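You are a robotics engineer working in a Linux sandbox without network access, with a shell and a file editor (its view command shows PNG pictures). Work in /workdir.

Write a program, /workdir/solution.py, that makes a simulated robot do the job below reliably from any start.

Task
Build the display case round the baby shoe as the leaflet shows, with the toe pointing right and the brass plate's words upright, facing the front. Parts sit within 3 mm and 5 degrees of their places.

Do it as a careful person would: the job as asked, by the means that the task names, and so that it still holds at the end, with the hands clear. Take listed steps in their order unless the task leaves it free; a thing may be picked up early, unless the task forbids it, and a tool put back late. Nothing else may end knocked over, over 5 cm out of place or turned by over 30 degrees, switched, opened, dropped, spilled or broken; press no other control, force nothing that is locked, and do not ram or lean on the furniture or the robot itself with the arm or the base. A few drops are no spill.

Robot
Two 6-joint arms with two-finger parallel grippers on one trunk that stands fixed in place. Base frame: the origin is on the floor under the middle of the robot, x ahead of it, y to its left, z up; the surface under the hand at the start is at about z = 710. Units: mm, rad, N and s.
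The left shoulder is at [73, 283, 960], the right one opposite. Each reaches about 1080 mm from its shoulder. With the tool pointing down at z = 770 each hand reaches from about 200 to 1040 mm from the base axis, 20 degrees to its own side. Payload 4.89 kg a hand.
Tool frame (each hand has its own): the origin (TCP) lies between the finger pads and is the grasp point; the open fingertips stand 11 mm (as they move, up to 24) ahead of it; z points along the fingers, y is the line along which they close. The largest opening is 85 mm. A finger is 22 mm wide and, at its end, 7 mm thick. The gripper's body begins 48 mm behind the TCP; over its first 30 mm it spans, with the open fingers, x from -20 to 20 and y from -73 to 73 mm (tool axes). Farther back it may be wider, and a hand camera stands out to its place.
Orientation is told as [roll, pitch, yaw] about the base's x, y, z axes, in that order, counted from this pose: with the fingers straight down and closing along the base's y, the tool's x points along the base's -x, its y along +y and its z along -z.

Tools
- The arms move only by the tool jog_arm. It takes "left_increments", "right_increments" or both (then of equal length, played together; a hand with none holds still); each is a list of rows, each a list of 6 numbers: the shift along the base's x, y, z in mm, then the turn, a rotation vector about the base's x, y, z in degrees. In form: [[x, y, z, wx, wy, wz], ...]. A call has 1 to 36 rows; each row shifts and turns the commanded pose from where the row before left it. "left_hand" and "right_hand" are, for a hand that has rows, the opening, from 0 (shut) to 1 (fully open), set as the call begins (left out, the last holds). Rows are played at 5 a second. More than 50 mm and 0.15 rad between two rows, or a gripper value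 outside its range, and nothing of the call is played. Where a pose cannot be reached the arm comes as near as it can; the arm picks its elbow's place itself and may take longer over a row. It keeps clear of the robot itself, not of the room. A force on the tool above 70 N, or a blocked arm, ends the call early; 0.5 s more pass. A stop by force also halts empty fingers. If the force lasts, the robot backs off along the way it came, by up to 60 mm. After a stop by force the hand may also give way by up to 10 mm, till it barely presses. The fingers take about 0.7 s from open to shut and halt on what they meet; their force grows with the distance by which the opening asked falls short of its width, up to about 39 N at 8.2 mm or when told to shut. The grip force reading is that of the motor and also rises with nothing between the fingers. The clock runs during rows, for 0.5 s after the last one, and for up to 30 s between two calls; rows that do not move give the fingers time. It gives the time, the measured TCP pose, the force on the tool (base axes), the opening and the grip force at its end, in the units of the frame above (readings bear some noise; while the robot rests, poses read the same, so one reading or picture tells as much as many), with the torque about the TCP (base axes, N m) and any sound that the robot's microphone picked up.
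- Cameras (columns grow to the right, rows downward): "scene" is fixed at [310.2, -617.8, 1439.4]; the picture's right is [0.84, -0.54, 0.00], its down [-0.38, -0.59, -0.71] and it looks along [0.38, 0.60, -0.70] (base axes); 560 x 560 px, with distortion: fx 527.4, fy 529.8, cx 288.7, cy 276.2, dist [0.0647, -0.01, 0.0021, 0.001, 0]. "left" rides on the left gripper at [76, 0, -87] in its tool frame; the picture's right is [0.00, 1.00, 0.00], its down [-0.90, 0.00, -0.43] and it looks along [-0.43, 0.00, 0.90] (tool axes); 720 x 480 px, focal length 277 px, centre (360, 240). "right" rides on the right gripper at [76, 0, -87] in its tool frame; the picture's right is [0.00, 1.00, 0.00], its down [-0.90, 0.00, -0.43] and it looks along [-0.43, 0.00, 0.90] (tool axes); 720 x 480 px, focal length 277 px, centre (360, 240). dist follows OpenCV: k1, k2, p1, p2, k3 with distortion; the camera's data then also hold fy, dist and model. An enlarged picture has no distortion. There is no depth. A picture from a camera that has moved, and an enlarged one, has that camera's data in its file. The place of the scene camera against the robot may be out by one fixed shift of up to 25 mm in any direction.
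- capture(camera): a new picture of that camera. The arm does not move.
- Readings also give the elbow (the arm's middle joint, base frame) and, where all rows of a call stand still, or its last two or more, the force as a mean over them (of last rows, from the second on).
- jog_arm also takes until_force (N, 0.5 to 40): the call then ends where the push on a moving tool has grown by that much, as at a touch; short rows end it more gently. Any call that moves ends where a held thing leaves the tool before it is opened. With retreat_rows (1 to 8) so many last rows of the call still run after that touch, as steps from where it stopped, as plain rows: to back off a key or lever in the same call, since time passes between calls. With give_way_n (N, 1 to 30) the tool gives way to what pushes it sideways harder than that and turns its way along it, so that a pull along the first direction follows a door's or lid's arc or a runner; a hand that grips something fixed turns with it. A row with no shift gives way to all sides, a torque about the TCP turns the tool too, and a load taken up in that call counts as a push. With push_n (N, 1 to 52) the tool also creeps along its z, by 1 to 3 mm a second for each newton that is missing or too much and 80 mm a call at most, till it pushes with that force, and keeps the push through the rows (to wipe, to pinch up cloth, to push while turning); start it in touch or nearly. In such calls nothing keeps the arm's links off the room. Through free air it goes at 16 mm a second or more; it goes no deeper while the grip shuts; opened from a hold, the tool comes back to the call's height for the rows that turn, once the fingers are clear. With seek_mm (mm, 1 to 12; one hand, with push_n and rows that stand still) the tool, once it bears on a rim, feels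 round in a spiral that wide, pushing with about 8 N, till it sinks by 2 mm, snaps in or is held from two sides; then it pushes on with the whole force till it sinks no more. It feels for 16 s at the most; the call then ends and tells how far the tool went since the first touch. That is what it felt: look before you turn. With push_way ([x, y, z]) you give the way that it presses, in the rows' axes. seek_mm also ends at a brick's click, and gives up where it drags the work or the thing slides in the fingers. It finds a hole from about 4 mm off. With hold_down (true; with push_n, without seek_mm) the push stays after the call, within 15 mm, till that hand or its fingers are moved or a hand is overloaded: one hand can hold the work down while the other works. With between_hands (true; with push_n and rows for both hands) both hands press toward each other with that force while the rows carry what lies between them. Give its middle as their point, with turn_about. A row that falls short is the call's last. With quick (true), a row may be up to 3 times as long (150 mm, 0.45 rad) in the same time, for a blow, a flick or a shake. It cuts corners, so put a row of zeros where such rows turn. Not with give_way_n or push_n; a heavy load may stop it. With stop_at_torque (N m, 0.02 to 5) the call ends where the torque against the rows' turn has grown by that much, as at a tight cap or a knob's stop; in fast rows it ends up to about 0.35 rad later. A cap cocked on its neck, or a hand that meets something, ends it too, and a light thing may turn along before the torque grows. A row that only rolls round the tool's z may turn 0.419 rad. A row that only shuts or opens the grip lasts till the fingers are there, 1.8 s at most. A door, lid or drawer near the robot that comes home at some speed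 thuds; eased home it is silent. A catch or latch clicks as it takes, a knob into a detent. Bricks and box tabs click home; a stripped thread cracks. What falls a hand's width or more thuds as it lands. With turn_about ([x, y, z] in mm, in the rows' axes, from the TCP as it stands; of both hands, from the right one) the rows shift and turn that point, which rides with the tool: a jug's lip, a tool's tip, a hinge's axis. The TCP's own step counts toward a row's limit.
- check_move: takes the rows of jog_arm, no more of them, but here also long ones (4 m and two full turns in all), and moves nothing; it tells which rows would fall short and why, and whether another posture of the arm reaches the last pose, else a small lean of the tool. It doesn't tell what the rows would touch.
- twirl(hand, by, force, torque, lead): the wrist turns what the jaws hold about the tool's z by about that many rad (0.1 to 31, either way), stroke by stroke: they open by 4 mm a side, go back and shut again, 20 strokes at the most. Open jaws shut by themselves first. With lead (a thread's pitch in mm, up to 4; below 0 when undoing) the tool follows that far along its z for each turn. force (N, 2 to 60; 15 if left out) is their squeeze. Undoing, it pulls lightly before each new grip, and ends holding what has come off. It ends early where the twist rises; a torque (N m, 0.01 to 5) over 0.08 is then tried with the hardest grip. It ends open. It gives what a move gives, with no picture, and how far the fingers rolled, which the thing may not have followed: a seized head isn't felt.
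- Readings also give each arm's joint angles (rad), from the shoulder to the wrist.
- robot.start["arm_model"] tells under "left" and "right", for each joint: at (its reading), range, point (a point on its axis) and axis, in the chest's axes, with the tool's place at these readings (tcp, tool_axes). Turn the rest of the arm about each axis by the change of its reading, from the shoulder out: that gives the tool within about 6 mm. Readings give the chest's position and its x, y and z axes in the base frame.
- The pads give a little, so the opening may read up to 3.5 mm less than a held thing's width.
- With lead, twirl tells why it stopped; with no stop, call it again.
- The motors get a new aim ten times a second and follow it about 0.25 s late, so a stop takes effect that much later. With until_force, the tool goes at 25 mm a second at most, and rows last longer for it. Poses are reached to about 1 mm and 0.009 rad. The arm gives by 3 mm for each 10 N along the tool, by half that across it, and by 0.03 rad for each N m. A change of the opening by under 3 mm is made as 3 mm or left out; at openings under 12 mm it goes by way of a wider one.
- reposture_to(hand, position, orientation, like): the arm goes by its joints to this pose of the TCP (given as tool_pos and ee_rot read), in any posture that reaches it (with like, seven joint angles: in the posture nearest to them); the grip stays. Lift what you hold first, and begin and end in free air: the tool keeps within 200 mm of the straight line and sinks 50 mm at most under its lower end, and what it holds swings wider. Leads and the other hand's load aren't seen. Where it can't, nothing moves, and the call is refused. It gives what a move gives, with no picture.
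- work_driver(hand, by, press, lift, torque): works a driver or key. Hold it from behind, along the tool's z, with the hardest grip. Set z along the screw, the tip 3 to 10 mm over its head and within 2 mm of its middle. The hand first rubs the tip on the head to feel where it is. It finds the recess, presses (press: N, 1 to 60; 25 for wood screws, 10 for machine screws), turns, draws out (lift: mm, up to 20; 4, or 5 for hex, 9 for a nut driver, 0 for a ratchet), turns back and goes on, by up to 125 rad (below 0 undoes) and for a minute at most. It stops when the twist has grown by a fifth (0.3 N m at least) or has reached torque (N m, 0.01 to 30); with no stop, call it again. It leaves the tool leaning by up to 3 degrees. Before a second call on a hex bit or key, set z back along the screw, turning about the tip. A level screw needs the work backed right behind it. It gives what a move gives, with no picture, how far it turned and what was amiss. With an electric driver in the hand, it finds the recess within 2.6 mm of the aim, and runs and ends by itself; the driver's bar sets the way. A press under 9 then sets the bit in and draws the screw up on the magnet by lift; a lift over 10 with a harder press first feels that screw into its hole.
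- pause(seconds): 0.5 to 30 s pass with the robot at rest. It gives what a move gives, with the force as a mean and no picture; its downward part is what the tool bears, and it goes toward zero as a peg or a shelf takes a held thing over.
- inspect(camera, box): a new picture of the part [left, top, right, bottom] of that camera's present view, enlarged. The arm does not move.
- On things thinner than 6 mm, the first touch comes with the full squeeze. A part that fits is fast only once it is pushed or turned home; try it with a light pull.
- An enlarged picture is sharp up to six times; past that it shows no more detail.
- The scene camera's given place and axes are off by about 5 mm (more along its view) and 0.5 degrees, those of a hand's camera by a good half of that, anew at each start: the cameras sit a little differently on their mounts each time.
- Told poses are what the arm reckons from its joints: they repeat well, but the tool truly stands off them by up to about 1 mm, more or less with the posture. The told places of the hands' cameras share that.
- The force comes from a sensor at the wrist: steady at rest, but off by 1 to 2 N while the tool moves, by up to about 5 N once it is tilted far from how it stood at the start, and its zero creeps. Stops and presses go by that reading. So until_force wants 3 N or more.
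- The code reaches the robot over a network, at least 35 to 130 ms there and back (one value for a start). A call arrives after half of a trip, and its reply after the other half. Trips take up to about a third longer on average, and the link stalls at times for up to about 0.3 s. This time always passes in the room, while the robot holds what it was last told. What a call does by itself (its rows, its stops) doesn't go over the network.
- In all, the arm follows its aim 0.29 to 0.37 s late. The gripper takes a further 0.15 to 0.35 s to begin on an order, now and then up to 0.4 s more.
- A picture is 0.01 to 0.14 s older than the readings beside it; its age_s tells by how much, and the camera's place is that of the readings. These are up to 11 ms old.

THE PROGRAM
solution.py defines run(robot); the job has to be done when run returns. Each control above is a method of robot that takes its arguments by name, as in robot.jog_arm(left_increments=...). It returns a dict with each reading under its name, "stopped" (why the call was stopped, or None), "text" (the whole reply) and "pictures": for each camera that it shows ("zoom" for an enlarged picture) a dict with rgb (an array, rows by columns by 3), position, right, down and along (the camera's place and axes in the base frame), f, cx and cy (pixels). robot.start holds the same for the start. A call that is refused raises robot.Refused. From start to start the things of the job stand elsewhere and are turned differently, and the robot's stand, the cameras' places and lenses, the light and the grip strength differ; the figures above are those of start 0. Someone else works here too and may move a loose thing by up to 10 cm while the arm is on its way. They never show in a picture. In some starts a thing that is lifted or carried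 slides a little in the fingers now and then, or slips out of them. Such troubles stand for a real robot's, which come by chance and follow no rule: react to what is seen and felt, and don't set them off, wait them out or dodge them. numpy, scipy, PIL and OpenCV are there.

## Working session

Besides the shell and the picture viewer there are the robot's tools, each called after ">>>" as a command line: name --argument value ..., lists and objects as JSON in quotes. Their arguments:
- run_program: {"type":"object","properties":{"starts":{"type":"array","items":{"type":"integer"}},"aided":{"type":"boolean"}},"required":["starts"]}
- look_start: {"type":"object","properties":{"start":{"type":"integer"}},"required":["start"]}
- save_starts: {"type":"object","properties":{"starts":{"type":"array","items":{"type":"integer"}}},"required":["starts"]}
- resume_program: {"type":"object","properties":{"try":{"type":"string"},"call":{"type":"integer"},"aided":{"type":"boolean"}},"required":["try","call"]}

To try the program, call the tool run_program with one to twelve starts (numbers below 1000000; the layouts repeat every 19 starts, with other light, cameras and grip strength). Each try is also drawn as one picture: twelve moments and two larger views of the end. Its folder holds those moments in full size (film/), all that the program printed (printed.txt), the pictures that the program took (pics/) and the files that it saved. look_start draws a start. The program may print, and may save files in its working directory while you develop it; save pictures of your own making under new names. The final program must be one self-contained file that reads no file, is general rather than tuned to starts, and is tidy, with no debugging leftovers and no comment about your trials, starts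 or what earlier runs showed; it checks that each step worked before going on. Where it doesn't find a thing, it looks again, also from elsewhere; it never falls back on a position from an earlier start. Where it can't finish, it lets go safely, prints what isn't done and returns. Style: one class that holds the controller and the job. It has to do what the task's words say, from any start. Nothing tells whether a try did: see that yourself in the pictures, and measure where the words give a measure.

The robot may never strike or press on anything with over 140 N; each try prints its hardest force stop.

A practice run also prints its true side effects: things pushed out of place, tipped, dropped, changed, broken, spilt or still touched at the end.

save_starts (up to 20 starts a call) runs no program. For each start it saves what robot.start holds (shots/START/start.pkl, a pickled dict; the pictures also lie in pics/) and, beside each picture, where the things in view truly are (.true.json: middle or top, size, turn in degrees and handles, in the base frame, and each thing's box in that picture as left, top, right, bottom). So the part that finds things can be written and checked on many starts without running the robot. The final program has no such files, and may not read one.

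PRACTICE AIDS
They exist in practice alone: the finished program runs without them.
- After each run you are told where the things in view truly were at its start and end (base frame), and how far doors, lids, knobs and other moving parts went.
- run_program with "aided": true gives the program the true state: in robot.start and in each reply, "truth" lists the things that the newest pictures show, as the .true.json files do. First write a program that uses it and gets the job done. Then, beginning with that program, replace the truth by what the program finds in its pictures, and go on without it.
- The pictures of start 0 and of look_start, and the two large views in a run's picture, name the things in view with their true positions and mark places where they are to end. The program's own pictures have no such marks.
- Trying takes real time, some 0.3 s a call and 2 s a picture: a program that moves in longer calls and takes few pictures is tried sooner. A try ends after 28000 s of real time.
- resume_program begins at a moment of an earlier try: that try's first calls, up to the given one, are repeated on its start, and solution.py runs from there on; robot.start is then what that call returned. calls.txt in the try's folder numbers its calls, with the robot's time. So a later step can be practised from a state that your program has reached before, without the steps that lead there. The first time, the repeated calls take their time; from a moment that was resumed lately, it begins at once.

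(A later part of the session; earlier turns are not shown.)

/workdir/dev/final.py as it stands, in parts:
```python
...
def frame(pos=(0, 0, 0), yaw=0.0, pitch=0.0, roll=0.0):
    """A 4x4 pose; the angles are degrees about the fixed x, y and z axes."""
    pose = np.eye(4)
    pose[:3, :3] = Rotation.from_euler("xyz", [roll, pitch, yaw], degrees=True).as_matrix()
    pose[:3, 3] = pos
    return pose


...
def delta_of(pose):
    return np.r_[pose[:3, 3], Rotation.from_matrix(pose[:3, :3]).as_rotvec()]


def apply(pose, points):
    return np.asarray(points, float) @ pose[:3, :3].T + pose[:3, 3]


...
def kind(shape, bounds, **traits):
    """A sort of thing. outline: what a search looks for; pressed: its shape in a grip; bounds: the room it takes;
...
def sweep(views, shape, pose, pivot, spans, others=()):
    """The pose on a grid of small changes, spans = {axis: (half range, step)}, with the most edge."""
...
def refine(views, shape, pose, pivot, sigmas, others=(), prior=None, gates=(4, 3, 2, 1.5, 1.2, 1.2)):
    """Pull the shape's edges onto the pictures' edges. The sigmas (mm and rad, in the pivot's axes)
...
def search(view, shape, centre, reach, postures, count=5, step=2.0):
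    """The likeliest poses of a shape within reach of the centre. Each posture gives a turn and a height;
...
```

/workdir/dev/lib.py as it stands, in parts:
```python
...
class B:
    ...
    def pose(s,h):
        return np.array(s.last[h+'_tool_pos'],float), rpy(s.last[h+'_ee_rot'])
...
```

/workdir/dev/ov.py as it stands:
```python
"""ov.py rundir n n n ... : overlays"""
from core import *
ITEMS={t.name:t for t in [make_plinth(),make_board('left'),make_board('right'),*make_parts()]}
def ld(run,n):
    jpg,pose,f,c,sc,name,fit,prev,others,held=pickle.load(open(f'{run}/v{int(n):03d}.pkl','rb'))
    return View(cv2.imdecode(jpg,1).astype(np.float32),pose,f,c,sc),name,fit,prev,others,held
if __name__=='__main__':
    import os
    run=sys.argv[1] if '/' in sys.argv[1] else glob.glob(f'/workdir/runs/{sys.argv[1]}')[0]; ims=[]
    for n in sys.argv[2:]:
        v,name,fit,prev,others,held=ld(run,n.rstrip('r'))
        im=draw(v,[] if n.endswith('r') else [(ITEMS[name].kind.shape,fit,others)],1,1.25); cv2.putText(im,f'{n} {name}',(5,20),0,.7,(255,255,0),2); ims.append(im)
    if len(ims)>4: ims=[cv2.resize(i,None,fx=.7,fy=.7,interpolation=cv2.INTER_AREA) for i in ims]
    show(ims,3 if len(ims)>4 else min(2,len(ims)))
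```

View /workdir/dev/a.png

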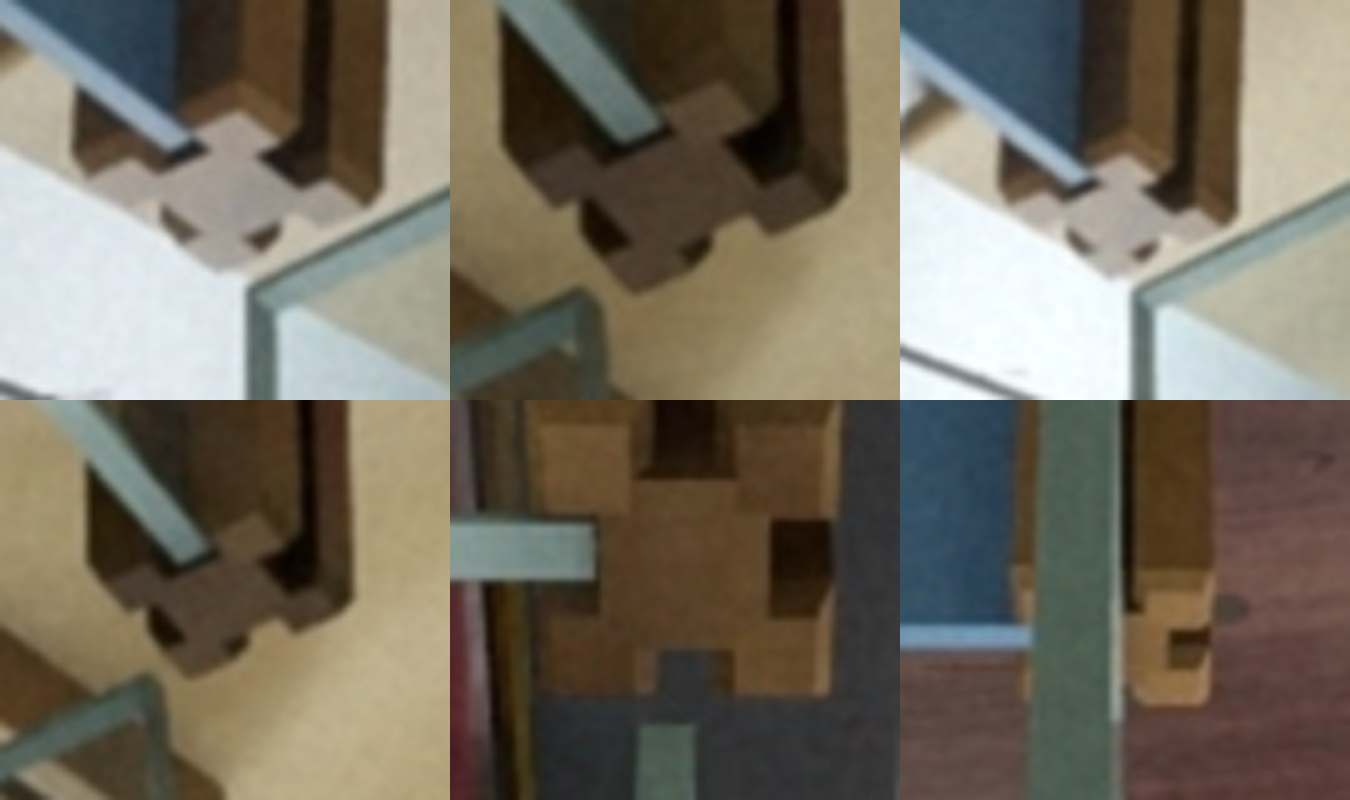

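```bash
cd /workdir/dev; cat core.py | head -20; cat > t_posts.py <<'E'
from ov import *
import re
post=ITEMS['back left post']
for run in sorted(glob.glob('/workdir/runs/021_*')):
    lines=open(run+'/log.txt').read().split('\n')
    for i,l in enumerate(lines):
        if l.startswith('> insert') and re.search('pane',lines[i-1]):
            n=int(re.search(r'#(\d+)',lines[i-1])[1])
            res=next(x for x in lines[i:] if x.startswith('< insert'))
            v,name,fit,prev,others,held=ld(run,n); vp,_,pl,_,oth,_=ld(run,n-1)
            part=ITEMS[name]; seat=pl@part.place; out=[]
            for p in ITEMS.values():
                if 'post' in p.name and abs((inv(part.place)@p.place)[0,3])<1:
                    g=pl@p.place
                    o=[x for x in others if norm((x[0]-g)[:3,3])>6]+[(fit,part.kind.bounds)]
                    pv=frame((0,0,100))@inv(p.place)@part.place; pv[:3,3]=(0,0,100)
                    r=[]
                    for vv in (v,vp):
                        s=sweep([vv],post.kind.shape,g,pv,{0:(2.5,.25),1:(2.5,.5)},o)
                        f=refine([vv],post.kind.shape,s,pv,np.array([2,2,.5,.01,.01,.03]),o,g)
                        d=apply(inv(seat)@f.pose,[0,0,100])-apply(inv(seat)@g,[0,0,100]); d0=apply(inv(seat)@f.pose,[0,0,0])
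                        r.append(f'{d[0]:+.1f} {d[1]:+.1f} b{d0[0]:+.1f} s{f.support:.2f} n{f.count}')
                    out.append((norm(g[:3,3]-v.pose[:3,3]),' / '.join(r)))
            print(run[-3:],n,name[:5],' || '.join(o[1] for o in sorted(out)),res[9:10],res[-7:])
E
python t_posts.py
```

```text
import glob,sys
sys.path.insert(0,'/workdir/dev')
from util import load, Image, pickle, json
for _f in sorted(glob.glob('/workdir/src/[0-3]*.py')): exec(compile(open(_f).read(),_f,'exec'))
def mkview(pic,X=np.eye(4),screens=()):
    T=np.eye(4); T[:3,:3]=Rotation.from_matrix(np.stack([pic['right'],pic['down'],pic['along']],1)).as_matrix(); T[:3,3]=pic['position']
    return View(cv2.GaussianBlur(pic['rgb'].astype(np.float32),(0,0),0.7),T@X,pic['f'],np.array([pic['cx'],pic['cy']])-0.5,list(screens))
def draw(view,items,scale=2,gain=1.3):
    im=cv2.resize(np.clip(view.image*gain,0,255).astype(np.uint8),None,fx=scale,fy=scale,interpolation=cv2.INTER_CUBIC)
    for it in items:
        shape,pose=it[:2]; others=it[2] if len(it)>2 else ()
        s=visible(view,shape,pose,others); px,_=project(view,apply(pose,shape.points[s]))
        for u,v in (px+0.5)*scale-0.5: cv2.circle(im,(int(round(u*8)),int(round(v*8))),9,(0,255,255),-1,cv2.LINE_AA,3)
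    return im
def show(ims,cols,out='/workdir/dev/a.png'):
    h=max(i.shape[0] for i in ims); w=max(i.shape[1] for i in ims)
    M=np.zeros((h*((len(ims)+cols-1)//cols),w*cols,3),np.uint8)
    for k,i in enumerate(ims): M[k//cols*h:k//cols*h+i.shape[0],k%cols*w:k%cols*w+i.shape[1]]=i
    Image.fromarray(M).save(out)
def fitdims(build,dims,free,views,poses,sig,iters=6,gate=(3,2.5,2,1.5,1.2,1.2)):
112 87 long  -0.1 -0.3 b-0.1 s0.99 n93 / -0.6 +0.0 b-1.1 s0.67 n12 || +0.4 +0.4 b+0.5 s0.98 n258 / +0.1 +0.4 b+0.3 s0.97 n218 T 9 0.45]
112 97 back  +0.1 -0.9 b-0.0 s0.99 n120 / +0.5 +0.8 b+0.4 s1.00 n22 || +0.8 -0.3 b+0.7 s0.98 n240 / +0.4 +0.0 b+0.5 s0.96 n180 F  14.32]
113 122 long  +0.0 +0.4 b+0.1 s0.98 n119 / +0.3 +0.1 b+0.2 s0.85 n13 || +0.4 -0.3 b+0.5 s0.95 n238 / +0.3 -0.2 b+0.5 s0.95 n186 T 4 1.05]
113 129 back  +0.0 -0.1 b+0.1 s0.98 n98 / +0.1 +0.8 b+0.2 s1.00 n13 || +0.5 -0.4 b+0.5 s0.97 n259 / +0.5 -0.2 b+0.5 s0.97 n201 T  -0.3 ]
113 136 right +0.3 -0.3 b+0.0 s0.99 n105 / +0.2 -0.3 b+0.3 s0.96 n215 || -0.3 +0.4 b-0.2 s0.98 n192 / -0.3 +0.6 b-0.6 s0.98 n133 T   1.79]
113 143 left  +0.3 -0.4 b+0.1 s0.91 n101 / +0.3 -0.2 b+0.2 s0.93 n216 || +0.2 +0.2 b+0.1 s0.98 n152 / +0.2 +0.8 b+0.0 s0.96 n135 T 1 0.37]
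114 82 long  -0.0 +0.1 b-0.0 s0.98 n106 / +0.3 -0.1 b+0.3 s0.85 n13 || +0.6 +0.1 b+0.8 s0.97 n260 / +0.1 +0.1 b+0.2 s0.98 n218 T 5 0.95]
114 89 back  +0.0 -0.3 b-0.2 s0.99 n104 / +0.4 +0.6 b+0.4 s1.00 n28 || +0.7 -0.1 b+0.8 s0.98 n258 / +0.4 +0.1 b+0.5 s0.99 n218 T   0.42]
114 96 right +0.3 +0.0 b+0.1 s0.96 n111 / +0.2 -0.0 b+0.1 s0.97 n212 || -0.4 -0.1 b-0.3 s0.95 n199 / -0.0 -0.4 b-0.3 s0.99 n135 T 2 1.38]
114 103 left  +0.2 -0.7 b-0.2 s0.93 n119 / +0.1 -0.1 b+0.1 s0.99 n211 || -0.5 -0.9 b-0.5 s0.96 n158 / -0.0 -0.1 b-0.0 s0.96 n116 T 1 0.84]
115 103 long  +1.2 +0.1 b+1.5 s0.99 n110 / +0.4 +0.0 b+0.1 s1.00 n13 || -1.2 -0.3 b-1.2 s0.95 n258 / +0.0 +0.4 b+0.1 s0.98 n220 T   0.26]
115 110 back  +1.3 +1.0 b+1.3 s0.99 n105 / +0.7 -0.3 b+0.7 s0.96 n24 || -1.3 +0.2 b-1.4 s0.96 n259 / +0.2 -0.3 b+0.2 s0.96 n223 T  -0.55]
115 117 right -0.1 -1.0 b-0.5 s0.92 n107 / -0.0 -0.1 b-0.0 s0.99 n214 || +0.6 -1.2 b+0.4 s0.97 n194 / -0.5 +0.2 b-0.3 s0.94 n135 T  -0.37]
115 124 left  -0.2 +1.5 b-0.4 s0.94 n110 / +0.1 +0.1 b+0.1 s0.98 n210 || +0.7 +1.2 b+0.5 s0.98 n170 / -0.3 +0.5 b-0.2 s0.97 n122 F  98.93]
115 130 left  -0.1 +1.4 b-0.6 s0.95 n120 / +0.2 +0.0 b+0.2 s0.97 n211 || +0.7 +1.1 b+0.5 s0.99 n175 / -0.3 +0.3 b-0.1 s0.97 n138 F  99.01]
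115 136 left  -0.1 +1.6 b-0.5 s0.93 n120 / +0.2 +0.2 b+0.2 s0.99 n213 || +0.8 +1.2 b+0.8 s0.99 n174 / -0.3 +0.1 b-0.3 s0.95 n132 F   7.94]
115 142 left  -0.1 +1.6 b-0.6 s0.95 n118 / +0.1 +0.2 b+0.2 s0.99 n209 || +0.9 +1.0 b+0.7 s0.98 n178 / -0.1 +0.2 b-0.1 s0.97 n143 F  98.66]
115 164 left  -0.2 -0.0 b+0.1 s0.44 n112 / +0.0 +3.4 b+0.1 s0.96 n209 || +1.0 +0.9 b+0.9 s0.98 n171 / +0.0 -0.0 b+0.1 s0.95 n140 F  98.93]
115 170 left  -0.4 +1.4 b-0.8 s0.94 n117 / -0.1 +0.1 b+0.0 s0.99 n210 || +0.9 +1.1 b+0.7 s0.97 n180 / -0.1 +0.1 b-0.1 s0.99 n133 F  98.24]
115 176 left  -0.3 +1.5 b-0.6 s0.94 n113 / -0.0 +0.0 b+0.0 s0.99 n209 || +0.9 +1.1 b+0.8 s0.98 n176 / -0.1 +0.1 b-0.0 s0.99 n148 F  18.38]
115 179 left  +0.6 +1.8 b+0.4 s0.44 n117 / -0.3 +0.9 b-0.2 s0.60 n214 || +2.3 -0.4 b+2.8 s0.57 n154 / +0.2 -1.9 b-0.1 s0.90 n121 F  20.98]
115 270 long  +0.7 +0.0 b+0.8 s0.99 n102 / -0.3 -0.0 b-0.2 s1.00 n12 || -1.0 -1.0 b-0.8 s0.93 n258 / +0.3 -0.3 b+0.3 s0.98 n227 T   0.23]
115 277 back  +1.2 +0.8 b+1.3 s1.00 n106 / +0.5 +0.1 b+0.5 s1.00 n24 || -1.2 +0.4 b-1.2 s0.96 n259 / +0.1 -0.2 b+0.1 s0.97 n224 T  -0.49]
115 284 right +0.7 +0.5 b+0.9 s0.99 n105 / +0.3 -0.2 b+0.0 s0.98 n218 || -0.8 +1.2 b-0.9 s0.98 n171 / -0.3 +0.4 b-0.3 s0.91 n124 T   0.45]
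115 306 left  +0.1 +1.1 b-0.3 s0.91 n106 / +0.5 -0.3 b+0.4 s0.98 n215 || +0.9 +1.2 b+0.6 s0.98 n167 / -0.2 +0.4 b-0.1 s0.95 n144 T   1.41]
116 78 long  +0.2 +0.5 b+0.1 s0.97 n102 / -0.6 +0.0 b-1.1 s0.91 n11 || +0.3 +0.1 b+0.3 s0.95 n258 / +0.6 +0.3 b+0.3 s0.96 n217 T  -0.11]
116 85 back  -0.3 -0.3 b-0.1 s0.94 n102 / -0.1 +0.0 b-0.0 s1.00 n12 || +0.3 +0.2 b+0.4 s0.93 n259 / +0.6 +0.2 b+0.5 s0.90 n218 T   0.03]
116 92 right -0.3 -0.2 b-0.8 s0.92 n112 / -0.5 +0.1 b-0.3 s0.97 n216 || -0.0 -0.1 b-0.0 s0.92 n199 / -0.4 +0.6 b-0.5 s0.98 n122 T   0.55]
116 99 left  +0.0 +0.4 b-0.5 s0.94 n108 / +0.1 +0.2 b+0.2 s0.97 n213 || -0.2 +0.4 b-0.6 s0.95 n155 / -0.1 +0.5 b+0.4 s0.95 n153 T 7 1.66]
117 105 long  +0.0 -0.1 b-0.0 s0.97 n97 / -0.0 +0.0 b+0.0 s0.93 n27 || +0.5 -0.2 b+0.4 s0.99 n258 / +0.2 -0.1 b+0.3 s0.96 n218 T   1.69]
117 112 back  +0.3 -0.3 b+0.1 s0.99 n101 / +0.2 +3.9 b+0.8 s0.88 n34 || +0.2 -0.1 b+0.2 s1.00 n259 / +0.1 -0.1 b+0.2 s0.98 n218 T   0.19]
117 119 right -0.0 -0.4 b-0.4 s0.93 n113 / -0.1 -0.2 b-0.1 s0.98 n213 || -0.1 -0.5 b+0.1 s0.97 n197 / +0.0 +0.0 b-0.2 s0.94 n148 T   1.6 ]
117 126 left  +0.1 -0.7 b-0.0 s0.91 n112 / -0.1 -0.4 b-0.1 s0.98 n215 || -0.1 -0.4 b-0.0 s0.98 n155 / -0.2 +0.2 b-0.0 s0.98 n130 T   0.91]
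118 118 long  +0.1 -0.1 b+0.0 s0.97 n96 / +0.0 -0.0 b+0.3 s1.00 n25 || +0.4 -0.1 b+0.5 s0.96 n257 / +0.2 -0.1 b+0.4 s0.97 n217 T 7 1.24]
118 125 back  +0.1 -0.2 b+0.1 s1.00 n103 / +0.4 +0.0 b+0.5 s1.00 n26 || +0.4 -0.1 b+0.4 s1.00 n258 / +0.3 -0.1 b+0.4 s0.99 n217 T   0.48]
118 132 right -0.0 +0.5 b-0.4 s0.99 n112 / -0.1 +0.4 b-0.1 s1.00 n213 || -0.1 -0.0 b+0.0 s0.96 n196 / -0.3 -0.0 b-0.1 s0.99 n130 T   1.05]
118 139 left  -0.2 -0.5 b-0.4 s0.95 n108 / -0.2 -0.2 b-0.2 s1.00 n216 || -0.3 -0.1 b-0.4 s0.97 n155 / -0.2 +0.4 b-0.1 s0.95 n131 T   0.28]
118 161 left  +1.1 +0.5 b+1.0 s0.51 n120 / -1.7 -2.6 b-1.6 s0.53 n225 || -1.7 -2.7 b-0.8 s0.61 n161 / -2.1 +1.9 b-2.7 s0.58 n118 F 111.  ]
118 167 left  +0.4 +0.9 b+0.3 s0.51 n117 / +2.7 -2.5 b+3.2 s0.59 n220 || -1.8 -2.6 b-0.8 s0.66 n161 / -2.1 +2.3 b-2.8 s0.55 n114 F 110.97]
118 173 left  +1.7 +0.3 b+2.0 s0.52 n123 / +2.6 -2.2 b+3.2 s0.54 n226 || -1.7 -2.6 b-0.3 s0.63 n164 / -2.2 +2.0 b-1.6 s0.51 n121 F 111.23]
118 179 left  -0.1 +2.4 b-0.4 s0.55 n110 / +0.4 +2.1 b+0.2 s0.45 n210 || -1.7 -3.0 b-0.5 s0.62 n161 / -2.3 +1.8 b-1.0 s0.50 n123 F 110.82]
119 84 long  +0.0 -0.0 b+0.2 s0.97 n106 / +0.2 -0.0 b+0.4 s0.75 n12 || +0.3 -0.2 b+0.5 s0.96 n257 / +0.1 -0.1 b+0.3 s0.97 n210 F  98.94]
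119 90 long  +0.1 -0.0 b+0.1 s1.00 n117 / -0.5 +0.0 b-1.1 s0.82 n11 || +0.3 -0.4 b+0.3 s0.97 n239 / +0.3 -0.0 b+0.3 s0.96 n216 T   0.46]
119 97 back  -0.1 -0.3 b-0.0 s0.96 n106 / +0.5 +0.3 b+0.4 s1.00 n14 || +0.6 -0.0 b+0.6 s0.98 n259 / +0.6 +0.3 b+0.6 s0.97 n214 T  -0.13]
119 104 right -0.2 -0.3 b-0.1 s0.97 n113 / +0.2 -0.3 b+0.1 s0.94 n217 || -0.2 -0.2 b-0.0 s0.98 n196 / +0.1 -0.2 b+0.0 s0.98 n124 T   0.66]
119 111 left  -0.1 -0.5 b-0.1 s0.93 n110 / +0.1 -0.0 b+0.0 s0.97 n217 || -0.5 -0.2 b-0.4 s0.98 n155 / -0.1 +0.4 b+0.0 s0.99 n125 T   0.49]
122 107 long  +0.5 -0.2 b+0.6 s1.00 n123 / -0.3 -0.0 b-0.2 s1.00 n11 || -1.1 -0.4 b-1.1 s0.94 n258 / -0.2 +0.2 b-0.2 s0.94 n174 T  -0.12]
122 124 back  +0.9 -0.0 b+0.9 s0.97 n110 / +0.5 +0.3 b+0.4 s1.00 n24 || -0.3 +0.7 b-0.4 s0.96 n259 / +0.7 +0.2 b+0.7 s0.96 n198 T  -0.45]
122 151 right -0.5 -0.4 b-0.8 s0.90 n122 / -0.3 +0.2 b-0.3 s0.97 n212 || -0.3 -0.3 b-0.2 s0.99 n212 / -0.3 +0.5 b-0.3 s1.00 n124 T   1.29]
122 174 left  -0.2 +0.7 b-0.3 s0.92 n107 / +0.2 +0.3 b+0.2 s1.00 n212 || +0.1 +0.5 b-0.0 s0.97 n159 / +0.1 +0.2 b+0.4 s0.97 n120 T  -0.08]
126 102 long  +0.2 +0.5 b+0.2 s0.99 n103 / -0.4 +0.0 b-1.0 s0.91 n11 || +0.8 +0.1 b+0.5 s0.98 n257 / +0.2 +0.1 b+0.2 s0.98 n218 T   1.74]
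126 111 back  -0.2 -1.0 b-0.3 s1.00 n96 / +0.5 -0.0 b+0.3 s1.00 n12 || +0.9 -0.6 b+0.7 s0.99 n257 / +0.6 -0.3 b+0.7 s0.96 n217 T   0.78]
126 132 right -0.2 +0.3 b-0.4 s0.96 n113 / -0.1 +0.1 b-0.2 s1.00 n217 || -0.9 +0.1 b-0.8 s0.94 n199 / -0.4 -0.2 b-0.3 s0.96 n128 T   1.86]
126 157 left  -0.2 -0.5 b-0.3 s0.95 n118 / -0.1 +0.0 b-0.0 s0.94 n213 || -0.7 +0.0 b-0.5 s0.97 n160 / -0.2 +0.4 b-0.1 s0.95 n123 T 1 0.31]
127 88 long  +0.4 -0.2 b+0.5 s0.98 n106 / -0.2 +0.2 b+0.2 s1.00 n27 || +0.1 -0.0 b-0.1 s0.94 n257 / +0.4 +0.2 b+0.4 s0.98 n218 T   0.45]
127 95 back  +0.5 +0.4 b+0.4 s0.99 n107 / +0.3 +0.0 b+0.5 s1.00 n33 || -0.1 -0.1 b+0.1 s0.95 n258 / +0.4 -0.2 b+0.4 s0.93 n148 F 101.83]
127 101 back  +0.6 +0.4 b+0.4 s0.98 n126 / +0.3 +0.0 b+0.6 s1.00 n16 || +0.1 -0.1 b+0.2 s0.97 n258 / +0.4 -0.2 b+0.4 s0.95 n148 T  -0.12]
127 108 right +0.1 -0.6 b-0.7 s0.97 n110 / -0.4 -0.1 b-0.2 s0.98 n214 || +0.2 -0.2 b+0.1 s0.98 n201 / -0.3 +0.5 b-0.3 s0.97 n125 F  99.7 ]
127 114 right +0.3 -0.8 b-0.5 s0.95 n123 / -0.3 -0.2 b-0.2 s0.99 n207 || +0.2 -0.5 b+0.2 s0.98 n211 / -0.4 +0.5 b-0.4 s0.91 n150 T   1.05]
127 121 left  +0.2 -0.0 b-0.4 s0.92 n119 / +0.0 -0.2 b+0.1 s0.98 n214 || +0.1 +0.0 b-0.1 s0.96 n161 / -0.1 +0.3 b-0.1 s0.96 n123 T   1.  ]
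130 128 long  +0.5 +0.3 b+0.4 s0.99 n98 / +0.5 +0.9 b-0.3 s1.00 n22 || +0.0 -0.7 b+0.1 s0.95 n258 / +0.2 -0.3 b+0.4 s0.97 n214 T   0.18]
130 135 back  +0.2 +0.2 b+0.1 s0.99 n106 / +0.4 +0.6 b+0.4 s1.00 n24 || -0.0 +0.1 b-0.2 s0.97 n260 / +0.2 +0.1 b+0.3 s0.97 n202 T   0.62]
130 142 right +0.2 -0.4 b-0.3 s0.97 n114 / +0.2 -0.2 b+0.2 s0.98 n217 || -0.2 -0.4 b-0.2 s0.95 n199 / -0.4 -0.0 b-0.2 s0.97 n123 T   1.13]
130 149 left  -0.6 -0.0 b-0.9 s0.94 n104 / -0.4 -0.2 b-0.3 s0.98 n217 || -0.1 +0.3 b-0.2 s0.99 n154 / +0.0 +0.2 b+0.1 s0.97 n120 T   0.19]
```

```bash
cd /workdir/dev; cat > t_crop.py <<'E'
from ov import *
np.set_printoptions(suppress=True,precision=2,linewidth=200)
for r,n in (('115',103),('115',124),('122',107),('114',82),('112',97),('126',111)):
    run='/workdir/runs/021_start'+r
    a=ld(run,n)[0]; b=ld(run,n-1)[0]
    print(r,n,'f',a.f,b.f,a.centre,b.centre,delta_of(inv(a.pose)@b.pose)*[1,1,1,57.3,57.3,57.3])
    s=cv2.SIFT_create(contrastThreshold=0.01)
    ka,da=s.detectAndCompute(a.image.astype(np.uint8),None); kb,db=s.detectAndCompute(b.image.astype(np.uint8),None)
    m=[x for x,y in cv2.BFMatcher().knnMatch(da,db,k=2) if x.distance<0.7*y.distance]
    pa=(np.array([ka[x.queryIdx].pt for x in m])-a.centre)/a.f; pb=(np.array([kb[x.trainIdx].pt for x in m])-b.centre)/b.f
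    ok=norm(pa-pb,axis=1)<0.02; pa,pb=pa[ok],pb[ok]
    M,inl=cv2.estimateAffine2D(pb*1000,pa*1000,ransacReprojThreshold=1.0)
    print('  n',len(pa),inl.sum(),'mean at',pa.mean(0),'shift mrad',np.median(pa-pb,0)*1000,'lin x1000',((M[:,:2]-np.eye(2))*1000).ravel())
E
python t_crop.py; ls ../runs/021_start115/pics | head -5; cat ../runs/021_start115/pics/$(ls ../runs/021_start115/pics | grep json | head -1); cat ../start0/pics/000_left.json
```

```text
115 103 f 821.0 583.3 [387.6 497.3] [239.5 504.8] [  79.61   21.81  468.6     9.82 -129.51   65.88]
000_left.json
000_left.png
000_right.json
000_right.png
000_scene.json
{"position": [589.8, 443.8, 1081.7], "right": [-0.0001, 1.0, -0.0018], "down": [0.9023, 0.0009, 0.4312], "along": [0.4312, -0.0015, -0.9023], "f": 277.1, "cx": 360.0, "cy": 240.0, "age_s": 0.015}{"position": [579.9, 341.0, 1145.8], "right": [0.0005, 1.0, -0.0003], "down": [0.9023, -0.0003, 0.4311], "along": [0.4311, -0.0004, -0.9023], "f": 277.1, "cx": 360.0, "cy": 240.0, "age_s": 0.016}Traceback (most recent call last):
  File "/workdir/dev/t_crop.py", line 12, in <module>
    M,inl=cv2.estimateAffine2D(pb*1000,pa*1000,ransacReprojThreshold=1.0)
          ~~~~~~~~~~~~~~~~~~~~^^^^^^^^^^^^^^^^^^^^^^^^^^^^^^^^^^^^^^^^^^^
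cv2.error: OpenCV(4.12.0) /io/opencv/modules/calib3d/src/ptsetreg.cpp:176: error: (-215:Assertion failed) count >= 0 && count2 == count in function 'run'
```

```bash
cd /workdir; awk '/slide_board left c340/,/install right pane/' runs/021_start122/log.txt | grep -v hone | cut -c1-150 | head -90
```

```text
> slide_board left c340
    c342 t=656 l d=[0. 0. 0.] at [705.5 79.0 890.4 | y-6.8 t0.1] F [0.0, -0.2, 0.6] w 85.0 left_hand=1.00 
    c343 t=664 l d=[  -0.66    0.43 -153.02] at [706.1 79.1 738.7 | y-6.8 t0.1] F [-0.3, 0.0, 1.0] w 85.0 
    c344 t=667 l d=[  0.   0. -15.] at [706.0 79.1 728.6 | y-6.8 t0.2] F [-0.8, 0.1, 1.5] w 85.0 STOP row 14 (left hand): touch
    c345 t=668 l d=[0. 0. 0.] at [706.0 79.0 728.5 | y-6.8 t0.2] F [-5.5, 1.5, 15.9] w 85.4 
    c346 t=671 l d=[-29.77   3.68  -0.1 ] at [679.1 82.9 728.2 | y-6.6 t0.5] F [5.7, -0.3, 15.5] w 85.4 
> review left board c347
    c349 t=678 l d=[0. 0. 0.] at [738.3 99.1 1035.4 | y-37.0 t9.8] F [-0.5, -0.2, 0.2] w 85.0 left_hand=1.00 
  #110 ok  left board s=0.95 n=153 p=0.95 [778.1 71.7 716.9 | y-6.6 t0.2] [3.6 1.4 0.4 0.1 0.1 0.4]
  #111 BAD back panel s=0.57 n=202 p=0.83 [908.0 77.0 716.8 | y-6.5 t0.2] [ 3.   0.  -0.1  0.2  0.1  0.1]
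  #112 BAD right pane s=0.51 n=219 p=0.50 [799.0 8.0 716.7 | y-7.5 t0.2] [ 2.7 -0.5 -0.4 -0.1  0.1 -0.8]
  #113 ok  left pane s=0.75 n=222 p=0.50 [812.9 128.5 716.8 | y-7.5 t0.3] [ 2.5  0.4 -0.4 -0.1 -0.  -1. ]
> find back panel c353
> locate back panel c353
    c355 t=683 l d=[0. 0. 0.] at [893.0 145.7 978.5 | y-80.2 t20.1] F [-0.1, 0.2, 0.3] w 85.0 left_hand=1.00 
  round #114 6 views c366
    c368 t=726 l d=[0. 0. 0.] at [897.9 130.8 973.9 | y-79.7 t20.0] F [-0.2, -0.1, 0.5] w 85.0 left_hand=1.00 
  round #115 6 views c379
< locate True [905.0 77.6 717.1 | y-6.7 t3.5] fitted=False
> find right pane c379
> locate right pane c379
    c381 t=748 l d=[0. 0. 0.] at [809.1 77.9 979.1 | y-100.4 t19.8] F [0.1, -0.2, 0.5] w 85.0 left_hand=1.00 
  round #116 5 views c390
    c392 t=786 l d=[0. 0. 0.] at [823.5 181.5 975.8 | y-99.9 t19.5] F [0.3, -0.6, 0.9] w 85.0 left_hand=1.00 
  round #117 6 views c403
< locate True [810.1 128.6 717.1 | y173.6 t3.4] fitted=False
> slide_board left c403
    c405 t=808 l d=[0. 0. 0.] at [678.8 83.9 890.6 | y-6.7 t0.3] F [-0.2, -0.1, 0.9] w 85.0 left_hand=1.00 
    c406 t=815 l d=[  -0.08   -0.71 -152.77] at [678.8 83.7 738.8 | y-6.7 t0.3] F [-0.3, 0.2, 0.8] w 85.0 
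    c407 t=818 l d=[  0.   0. -15.] at [678.9 83.5 728.6 | y-6.7 t0.3] F [0.2, 0.4, 1.7] w 85.0 STOP row 15 (left hand): touch
    c408 t=820 l d=[0. 0. 0.] at [678.9 83.4 728.5 | y-6.8 t0.3] F [-4.4, 1.7, 14.5] w 85.4 
    c409 t=822 l d=[-29.8    3.45  -0.07] at [651.9 86.0 728.5 | y-6.7 t0.5] F [2.6, -0.8, 14.7] w 85.4 
> review left board c410
    c412 t=829 l d=[0. 0. 0.] at [712.5 102.9 1035.7 | y-36.6 t10.1] F [-0.5, 0.1, 0.7] w 85.0 left_hand=1.00 
  #118 ok  left board s=0.94 n=144 p=0.96 [751.7 73.6 716.8 | y-6.7 t0.3] [ 3.5 -1.2  0.   0.1  0.  -0.1]
  #119 ok  back panel s=1.00 n=203 p=0.77 [878.6 79.1 716.9 | y-6.6 t4.0] [ 0.1 -0.2 -0.1 -0.   0.5  0.1]
> install back panel c414
    c416 t=835 l d=[0. 0. 0.] at [892.0 112.6 894.0 | y-94.6 t25.3] F [1.0, -0.5, 0.6] w 16.4 left_hand=0.20 
  #120 ok  back panel s=1.00 n=276 p=0.43 [878.3 79.4 716.3 | y-6.7 t4.6] [-0.4  0.3 -0.6  0.   0.6 -0.1]
    c418 t=838 l d=[  1.27   0.37 -40.89] at [892.3 113.0 853.9 | y-94.8 t25.2] F [0.2, -0.2, 0.3] w 16.4 
  #121 ok  back panel s=1.00 n=191 p=0.64 [878.0 79.4 716.3 | y-6.8 t4.7] [-0.3 -0.1 -0.1 -0.   0.1 -0. ]
    c420 t=840 l d=[ 1.01 -0.07 -0.87] at [893.2 112.5 852.9 | y-94.8 t25.2] F [0.6, 0.1, 0.5] w 16.4 
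    c421 t=844 l d=[ -3.16   0.82 -39.74] at [891.1 114.5 813.1 | y-94.8 t25.2] F [0.5, 0.2, 0.8] w 16.4 
    c422 t=846 l d=[0. 0. 0.] at [890.8 114.5 813.2 | y-94.7 t25.2] F [-0.7, -0.4, 0.9] w 3.1 left_hand=0.00 
    c423 t=848 l d=[ 0.  0. 18.] at [890.7 114.6 831.4 | y-94.8 t25.2] F [0.6, 0.5, -0.3] w 2.7 
> line_up c424
  #122 ok  plinth s=0.96 n=374 p=0.79 [692.7 -193.5 734.2 | y-17.8 t0.1] [-0.3  0.7  1.6 -0.1 -0.   0.4]
  #123 ok  plinth s=0.98 n=451 p=0.85 [692.6 -193.7 732.1 | y-18.2 t0.1] [-0.  -0.2 -2.1  0.  -0.  -0.4]
  #124 ok  back panel s=0.96 n=372 p=0.68 [741.8 -210.0 850.1 | y-18.2 t0.2] [ 0.8  1.1 -0.8 -0.1 -0.  -0.3]
> insert c430
    c431 t=866 l d=[ -1.21   1.89 -13.42] at [750.7 -174.4 934.8 | y-108.0 t26.2] F [0.6, -0.2, 0.0] w 2.7 
    c433 t=870 l d=[-0.25 -0.53 -3.72] at [750.7 -174.5 935.0 | y-108.0 t26.2] F [0.7, 0.1, 0.3] w 2.7 
    c434 t=872 l d=[ 0.   0.  -6.5] at [750.4 -175.0 928.0 | y-108.0 t26.2] F [0.5, 0.1, -0.1] w 2.7 
    c435 t=874 l d=[0.87 2.66 0.  ] at [751.2 -172.6 928.7 | y-108.0 t26.2] F [0.5, 0.0, -0.1] w 2.7 
    c436 t=876 l d=[ 0.  0. -6.] at [751.2 -172.5 922.7 | y-108.0 t26.2] F [1.0, -0.3, 0.2] w 2.7 
    c437 t=878 l d=[-1.13 -3.2  -3.37] at [750.1 -175.3 919.9 | y-107.9 t25.1] F [0.2, 0.4, 0.1] w 2.7 
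    c438 t=884 l d=[  0.     0.   -84.82] at [750.6 -175.4 833.8 | y-107.9 t25.1] F [0.7, 0.3, 0.0] w 2.7 
    c439 t=887 l d=[ 0.    0.   -7.22] at [750.6 -175.4 829.7 | y-107.9 t25.0] F [1.2, -0.1, 1.1] w 2.7 STOP row 11 (left hand): touch
< insert True [ 0.21 -0.14 -0.45]
    c440 t=888 l d=[0. 0. 0.] at [750.6 -175.4 829.7 | y-107.9 t25.0] F [0.6, -0.3, 1.0] w 16.8 left_hand=0.20 
> check left back panel c442
  #125 ok  plinth s=0.99 n=555 p=0.98 [692.9 -193.8 733.1 | y-18.2 t0.1] [0.3 0.  1.  0.  0.  0. ]
  #126 ok  back panel s=1.00 n=112 p=0.79 [739.3 -209.7 733.1 | y-18.2 t0.1] [-0.9 -0.6 -0.   0.  -0.  -0. ]
< check back panel [-0.91 -0.65 -0.04  0.01 -0.01 -0.02]
> rescue left pane c445
> plan_rescue left pane c445
< plan_rescue NONE
!! c445 the right pane lies where no grip can take it
> find right pane c445
> locate right pane c445
    c447 t=914 l d=[0. 0. 0.] at [795.7 198.6 978.7 | y-100.0 t19.6] F [0.3, -0.3, 0.6] w 85.0 left_hand=1.00 
  round #127 6 views c458
    c460 t=958 l d=[0. 0. 0.] at [783.6 66.3 973.9 | y-100.0 t20.0] F [0.5, -0.1, 0.5] w 85.0 left_hand=1.00 
  round #128 6 views c471
< locate True [771.2 11.1 717.4 | y-7.0 t3.6] fitted=False
> review right board c471
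    c474 t=984 r d=[0. 0. 0.] at [700.3 -506.7 1032.4 | y23.4 t9.9] F [0.6, -0.1, -0.2] w 85.0 right_hand=1.00 
  #129 ok  right board s=1.00 n=93 p=0.94 [738.2 -488.0 717.9 | y-6.7 t0.1] [ 0.4 -0.1  0.2 -0.1 -0.  -0. ]
  #130 ok  lid s=1.00 n=248 p=0.94 [817.5 -497.4 723.1 | y-6.8 t0.2] [-0.1  0.5 -0.  -0.1  0.  -0.1]
> review left board c476
    c479 t=993 l d=[0. 0. 0.] at [714.9 101.2 1036.3 | y-36.4 t10.0] F [-0.8, 0.0, 0.8] w 85.0 left_hand=1.00 
  #131 ok  left board s=0.91 n=175 p=0.96 [752.7 74.0 717.0 | y-6.8 t0.3] [ 1.   0.6  0.1  0.1  0.1 -0.2]
  #132 ok  right pane s=0.84 n=222 p=0.50 [769.9 12.3 719.1 | y-7.2 t3.5] [-2.3  0.5  1.6  0.1 -0.2 -0. ]
  #133 ok  left pane s=0.73 n=222 p=0.50 [787.9 131.5 716.9 | y-7.5 t0.7] [ 0.   0.9 -0.2  0.4  0.   0.2]
> review plinth c482
    c485 t=1003 r d=[0. 0. 0.] at [652.0 -205.0 1047.5 | y11.8 t9.9] F [0.4, 0.5, -0.7] w 85.0 right_hand=1.00 
  #134 ok  plinth s=0.99 n=449 p=0.91 [692.6 -193.4 733.8 | y-17.8 t0.2] [-0.3  0.3  0.7 -0.  -0.1  0.4]
  #135 ok  felt pad s=0.92 n=130 p=0.75 [689.9 -193.1 735.0 | y-17.8 t0.2] [-1.3 -1.7  0.2 -0.   0.   0.3]
  #136 ok  brass plate s=0.95 n=78 p=0.88 [618.1 -169.9 732.2 | y-17.6 t0.1] [-0.2  0.1 -0.3  0.   0.   0. ]
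  #137 ok  baby shoe s=1.00 n=150 p=0.84 [694.0 -193.6 752.0 | y-18.4 t0.1] [-0.1 -0.1  0.1  0.   0.   0. ]
```

```bash
cd /workdir; for r in runs/021_*; do echo -n "${r: -3} "; awk '/install baby shoe/,/(<|!) check/' $r/log.txt | grep "baby shoe s=\|< insert" | cut -c1-120 | tail -n +2 | sed 's/baby shoe//; s/ok //' | awk '{printf "%s\n    ",$0}' | head -5; echo; done | grep -v '^ *$' | cut -c1-130
```

```text
112   #48   s=0.88 n=95 p=0.87 [618.1 -260.5 719.3 | y-75.7 t0.0] [-0.1  0.4  0.1  0.  -0.  -0.1]
      #51   s=0.78 n=199 p=0.59 [748.7 -77.0 771.0 | y-2.3 t2.2] [-0.7 -0.3 -0.1 -1.8  0.4 -0.4]
      #54   s=0.81 n=201 p=0.60 [749.0 -76.5 765.1 | y-1.4 t0.7] [-0.4  0.1  0.  -0.6  0.4  0.3]
    < insert True [0.1  0.2  1.36]
      #56   s=0.99 n=157 p=0.88 [749.0 -76.2 753.2 | y-2.3 t0.1] [-0.4  0.6  0.1 -0.   0.  -0.6]
113   #42   s=0.89 n=94 p=0.72 [667.0 -233.2 718.8 | y-105.4 t0.0] [-0.1  0.   0.2  0.   0.  -0. ]
      #45   s=0.69 n=196 p=0.39 [811.1 -14.2 770.8 | y5.3 t2.0] [ 0.2 -0.2  0.4 -1.5 -1.   1.6]
      #48   s=0.69 n=199 p=0.47 [810.0 -13.0 763.8 | y4.4 t0.8] [-0.3  0.1 -0.5 -0.2  0.8  0.7]
    < insert True [ 0.26 -0.28  0.86]
      #50   s=0.99 n=155 p=0.86 [810.9 -13.1 752.4 | y1.7 t0.1] [ 0.6  0.1  0.  -0.   0.  -2. ]
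114   #44   s=0.90 n=94 p=0.89 [594.9 -199.9 718.8 | y-167.4 t0.1] [-0.  -0.1  0.2  0.1 -0.   0. ]
      #47   s=0.87 n=204 p=0.55 [777.3 0.1 770.6 | y1.4 t1.4] [-0.8  0.2 -0.4 -1.2  0.7  1. ]
    < insert True [0.11 0.15 0.88]
      #49   s=0.99 n=156 p=0.90 [777.7 0.4 752.4 | y-0.6 t0.0] [-0.2  0.5  0.1 -0.   0.  -1.1]
115   #45   s=0.85 n=125 p=0.76 [790.1 -157.2 721.0 | y117.6 t0.1] [-0.5 -0.3  0.1  0.   0.   0.2]
      #48   s=0.83 n=209 p=0.55 [812.3 54.7 774.2 | y-1.4 t0.5] [ 0.1  1.9  0.8 -0.2 -0.5  1.9]
    < insert True [-0.28 -0.    1.06]
      #50   s=0.99 n=150 p=0.89 [809.7 50.8 754.8 | y-5.8 t0.0] [-1.8 -1.1  0.1  0.   0.  -3. ]
116   #44   s=0.92 n=96 p=0.85 [639.9 -361.1 718.1 | y22.5 t0.3] [ 0.1  0.2  0.  -0.1  0.  -0.1]
      #47   s=0.76 n=198 p=0.49 [755.2 -111.9 771.0 | y-7.2 t1.9] [-0.2 -0.   0.4 -1.7  0.6  0.1]
    < insert True [ 0.01 -0.39  0.83]
      #49   s=0.99 n=156 p=0.93 [756.0 -111.4 751.9 | y-7.5 t0.1] [-0.1  0.1 -0.  -0.   0.  -0.4]
117   #66   s=0.90 n=94 p=0.85 [701.0 -241.0 718.7 | y-71.3 t0.1] [-0.3  0.1  0.2  0.  -0.  -0. ]
      #69   s=0.78 n=200 p=0.39 [795.5 -60.1 770.9 | y-3.9 t1.7] [-0.5 -0.6  0.3 -1.4  0.  -0.7]
      #72   s=0.78 n=202 p=0.42 [795.6 -59.4 764.2 | y-2.4 t0.8] [-0.1 -0.2 -0.4 -0.5  0.2  0.3]
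    < insert True [-0.28 -0.57  0.72]
      #74   s=0.99 n=156 p=0.88 [795.1 -59.5 752.5 | y-2.4 t0.0] [-0.4  0.2  0.1  0.  -0.   0.2]
118   #60   s=0.89 n=120 p=0.81 [634.5 -276.7 718.8 | y88.1 t0.4] [0.2 0.3 0.1 0.2 0.  0. ]
      #63   s=0.86 n=203 p=0.54 [762.8 -39.7 770.8 | y1.8 t1.4] [-1.4  0.1 -0.1 -0.8  1.5  0.2]
    < insert True [ 0.65 -0.05  0.76]
      #65   s=0.99 n=156 p=0.90 [767.0 -40.6 752.6 | y1.1 t0.0] [ 3.3 -0.6  0.1  0.   0.  -0.8]
      #83   s=0.93 n=104 p=0.91 [767.2 -40.9 752.7 | y1.0 t0.4] [-0.3 -0.1  0.1 -0.   0.   0.1]
119   #45   s=0.92 n=95 p=0.93 [703.6 -253.1 718.4 | y23.5 t0.1] [-0.2 -0.5  0.1 -0.  -0.  -0.1]
      #48   s=0.79 n=201 p=0.40 [811.4 -19.6 770.6 | y5.0 t3.0] [-1.  -0.2 -0.1 -2.8  0.5  0. ]
      #51   s=0.82 n=205 p=0.50 [811.4 -20.5 764.0 | y5.0 t0.7] [-0.6  0.  -0.  -0.4  0.7 -0.1]
    < insert True [0.11 0.19 0.91]
      #53   s=0.99 n=156 p=0.91 [812.0 -19.3 752.0 | y3.8 t0.1] [-0.3  0.5  0.1  0.   0.  -1.1]
122   #59   s=0.84 n=94 p=0.75 [663.3 -396.3 718.1 | y-103.7 t0.1] [ 0.2 -0.2  0.   0.   0.   0.1]
      #62   s=0.76 n=209 p=0.50 [691.6 -196.1 769.5 | y-18.9 t1.8] [ 0.2 -2.6 -1.1 -1.1 -1.1 -0.7]
      #65   s=0.77 n=212 p=0.52 [692.2 -193.6 763.7 | y-17.9 t0.5] [ 0.  -0.1 -0.1 -0.1 -0.2 -0.1]
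    < insert True [ 0.27 -0.12  0.93]
      #67   s=0.99 n=157 p=0.87 [694.1 -193.6 751.8 | y-18.5 t0.1] [ 1.6  0.3  0.1 -0.   0.  -0.7]
126   #52   s=0.88 n=121 p=0.78 [774.3 -227.6 718.1 | y69.2 t0.3] [ 0.   0.5  0.2  0.2  0.1 -0. ]
      #55   s=0.81 n=208 p=0.57 [817.1 -40.3 770.0 | y-5.3 t2.0] [-1.2 -0.  -0.1 -1.6  1.4 -0.8]
      #58   s=0.81 n=205 p=0.60 [818.0 -39.6 763.4 | y-3.8 t0.9] [-1.   0.7 -0.2  0.1  1.1  0.6]
    < insert True [-0.27 -0.11  0.87]
      #60   s=0.99 n=156 p=0.87 [819.0 -41.4 751.8 | y-5.3 t0.1] [ 1.2 -1.   0.1  0.   0.  -0.8]
127   #52   s=0.89 n=95 p=0.77 [718.7 -378.3 719.4 | y-154.9 t0.1] [ 0.   0.3  0.2  0.  -0.  -0. ]
      #55   s=0.77 n=202 p=0.50 [720.3 -149.2 771.7 | y-2.4 t1.5] [-0.6 -0.3  0.2 -1.4  0.2  0.2]
    < insert True [0.14 0.44 0.81]
      #57   s=0.99 n=156 p=0.88 [721.3 -147.5 752.8 | y-2.9 t0.1] [ 0.1  1.3  0.  -0.   0.  -0.6]
130   #67   s=0.90 n=94 p=0.81 [645.2 -354.8 718.1 | y12.5 t0.2] [ 0.2  0.4  0.  -0.1 -0.  -0.1]
      #70   s=0.87 n=198 p=0.48 [732.9 -145.3 770.8 | y-5.8 t1.3] [-0.9 -0.9  0.5 -0.9  0.6  2.3]
      #73   s=0.87 n=202 p=0.53 [733.5 -143.7 764.2 | y-8.9 t0.5] [-0.3 -0.1  0.1  0.1  0.5 -1. ]
    < insert True [-0.1  -0.47  1.04]
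      #75   s=0.99 n=157 p=0.88 [736.4 -143.9 752.2 | y-9.0 t0.1] [ 2.5  0.6  0.1  0.   0.  -1. ]
```

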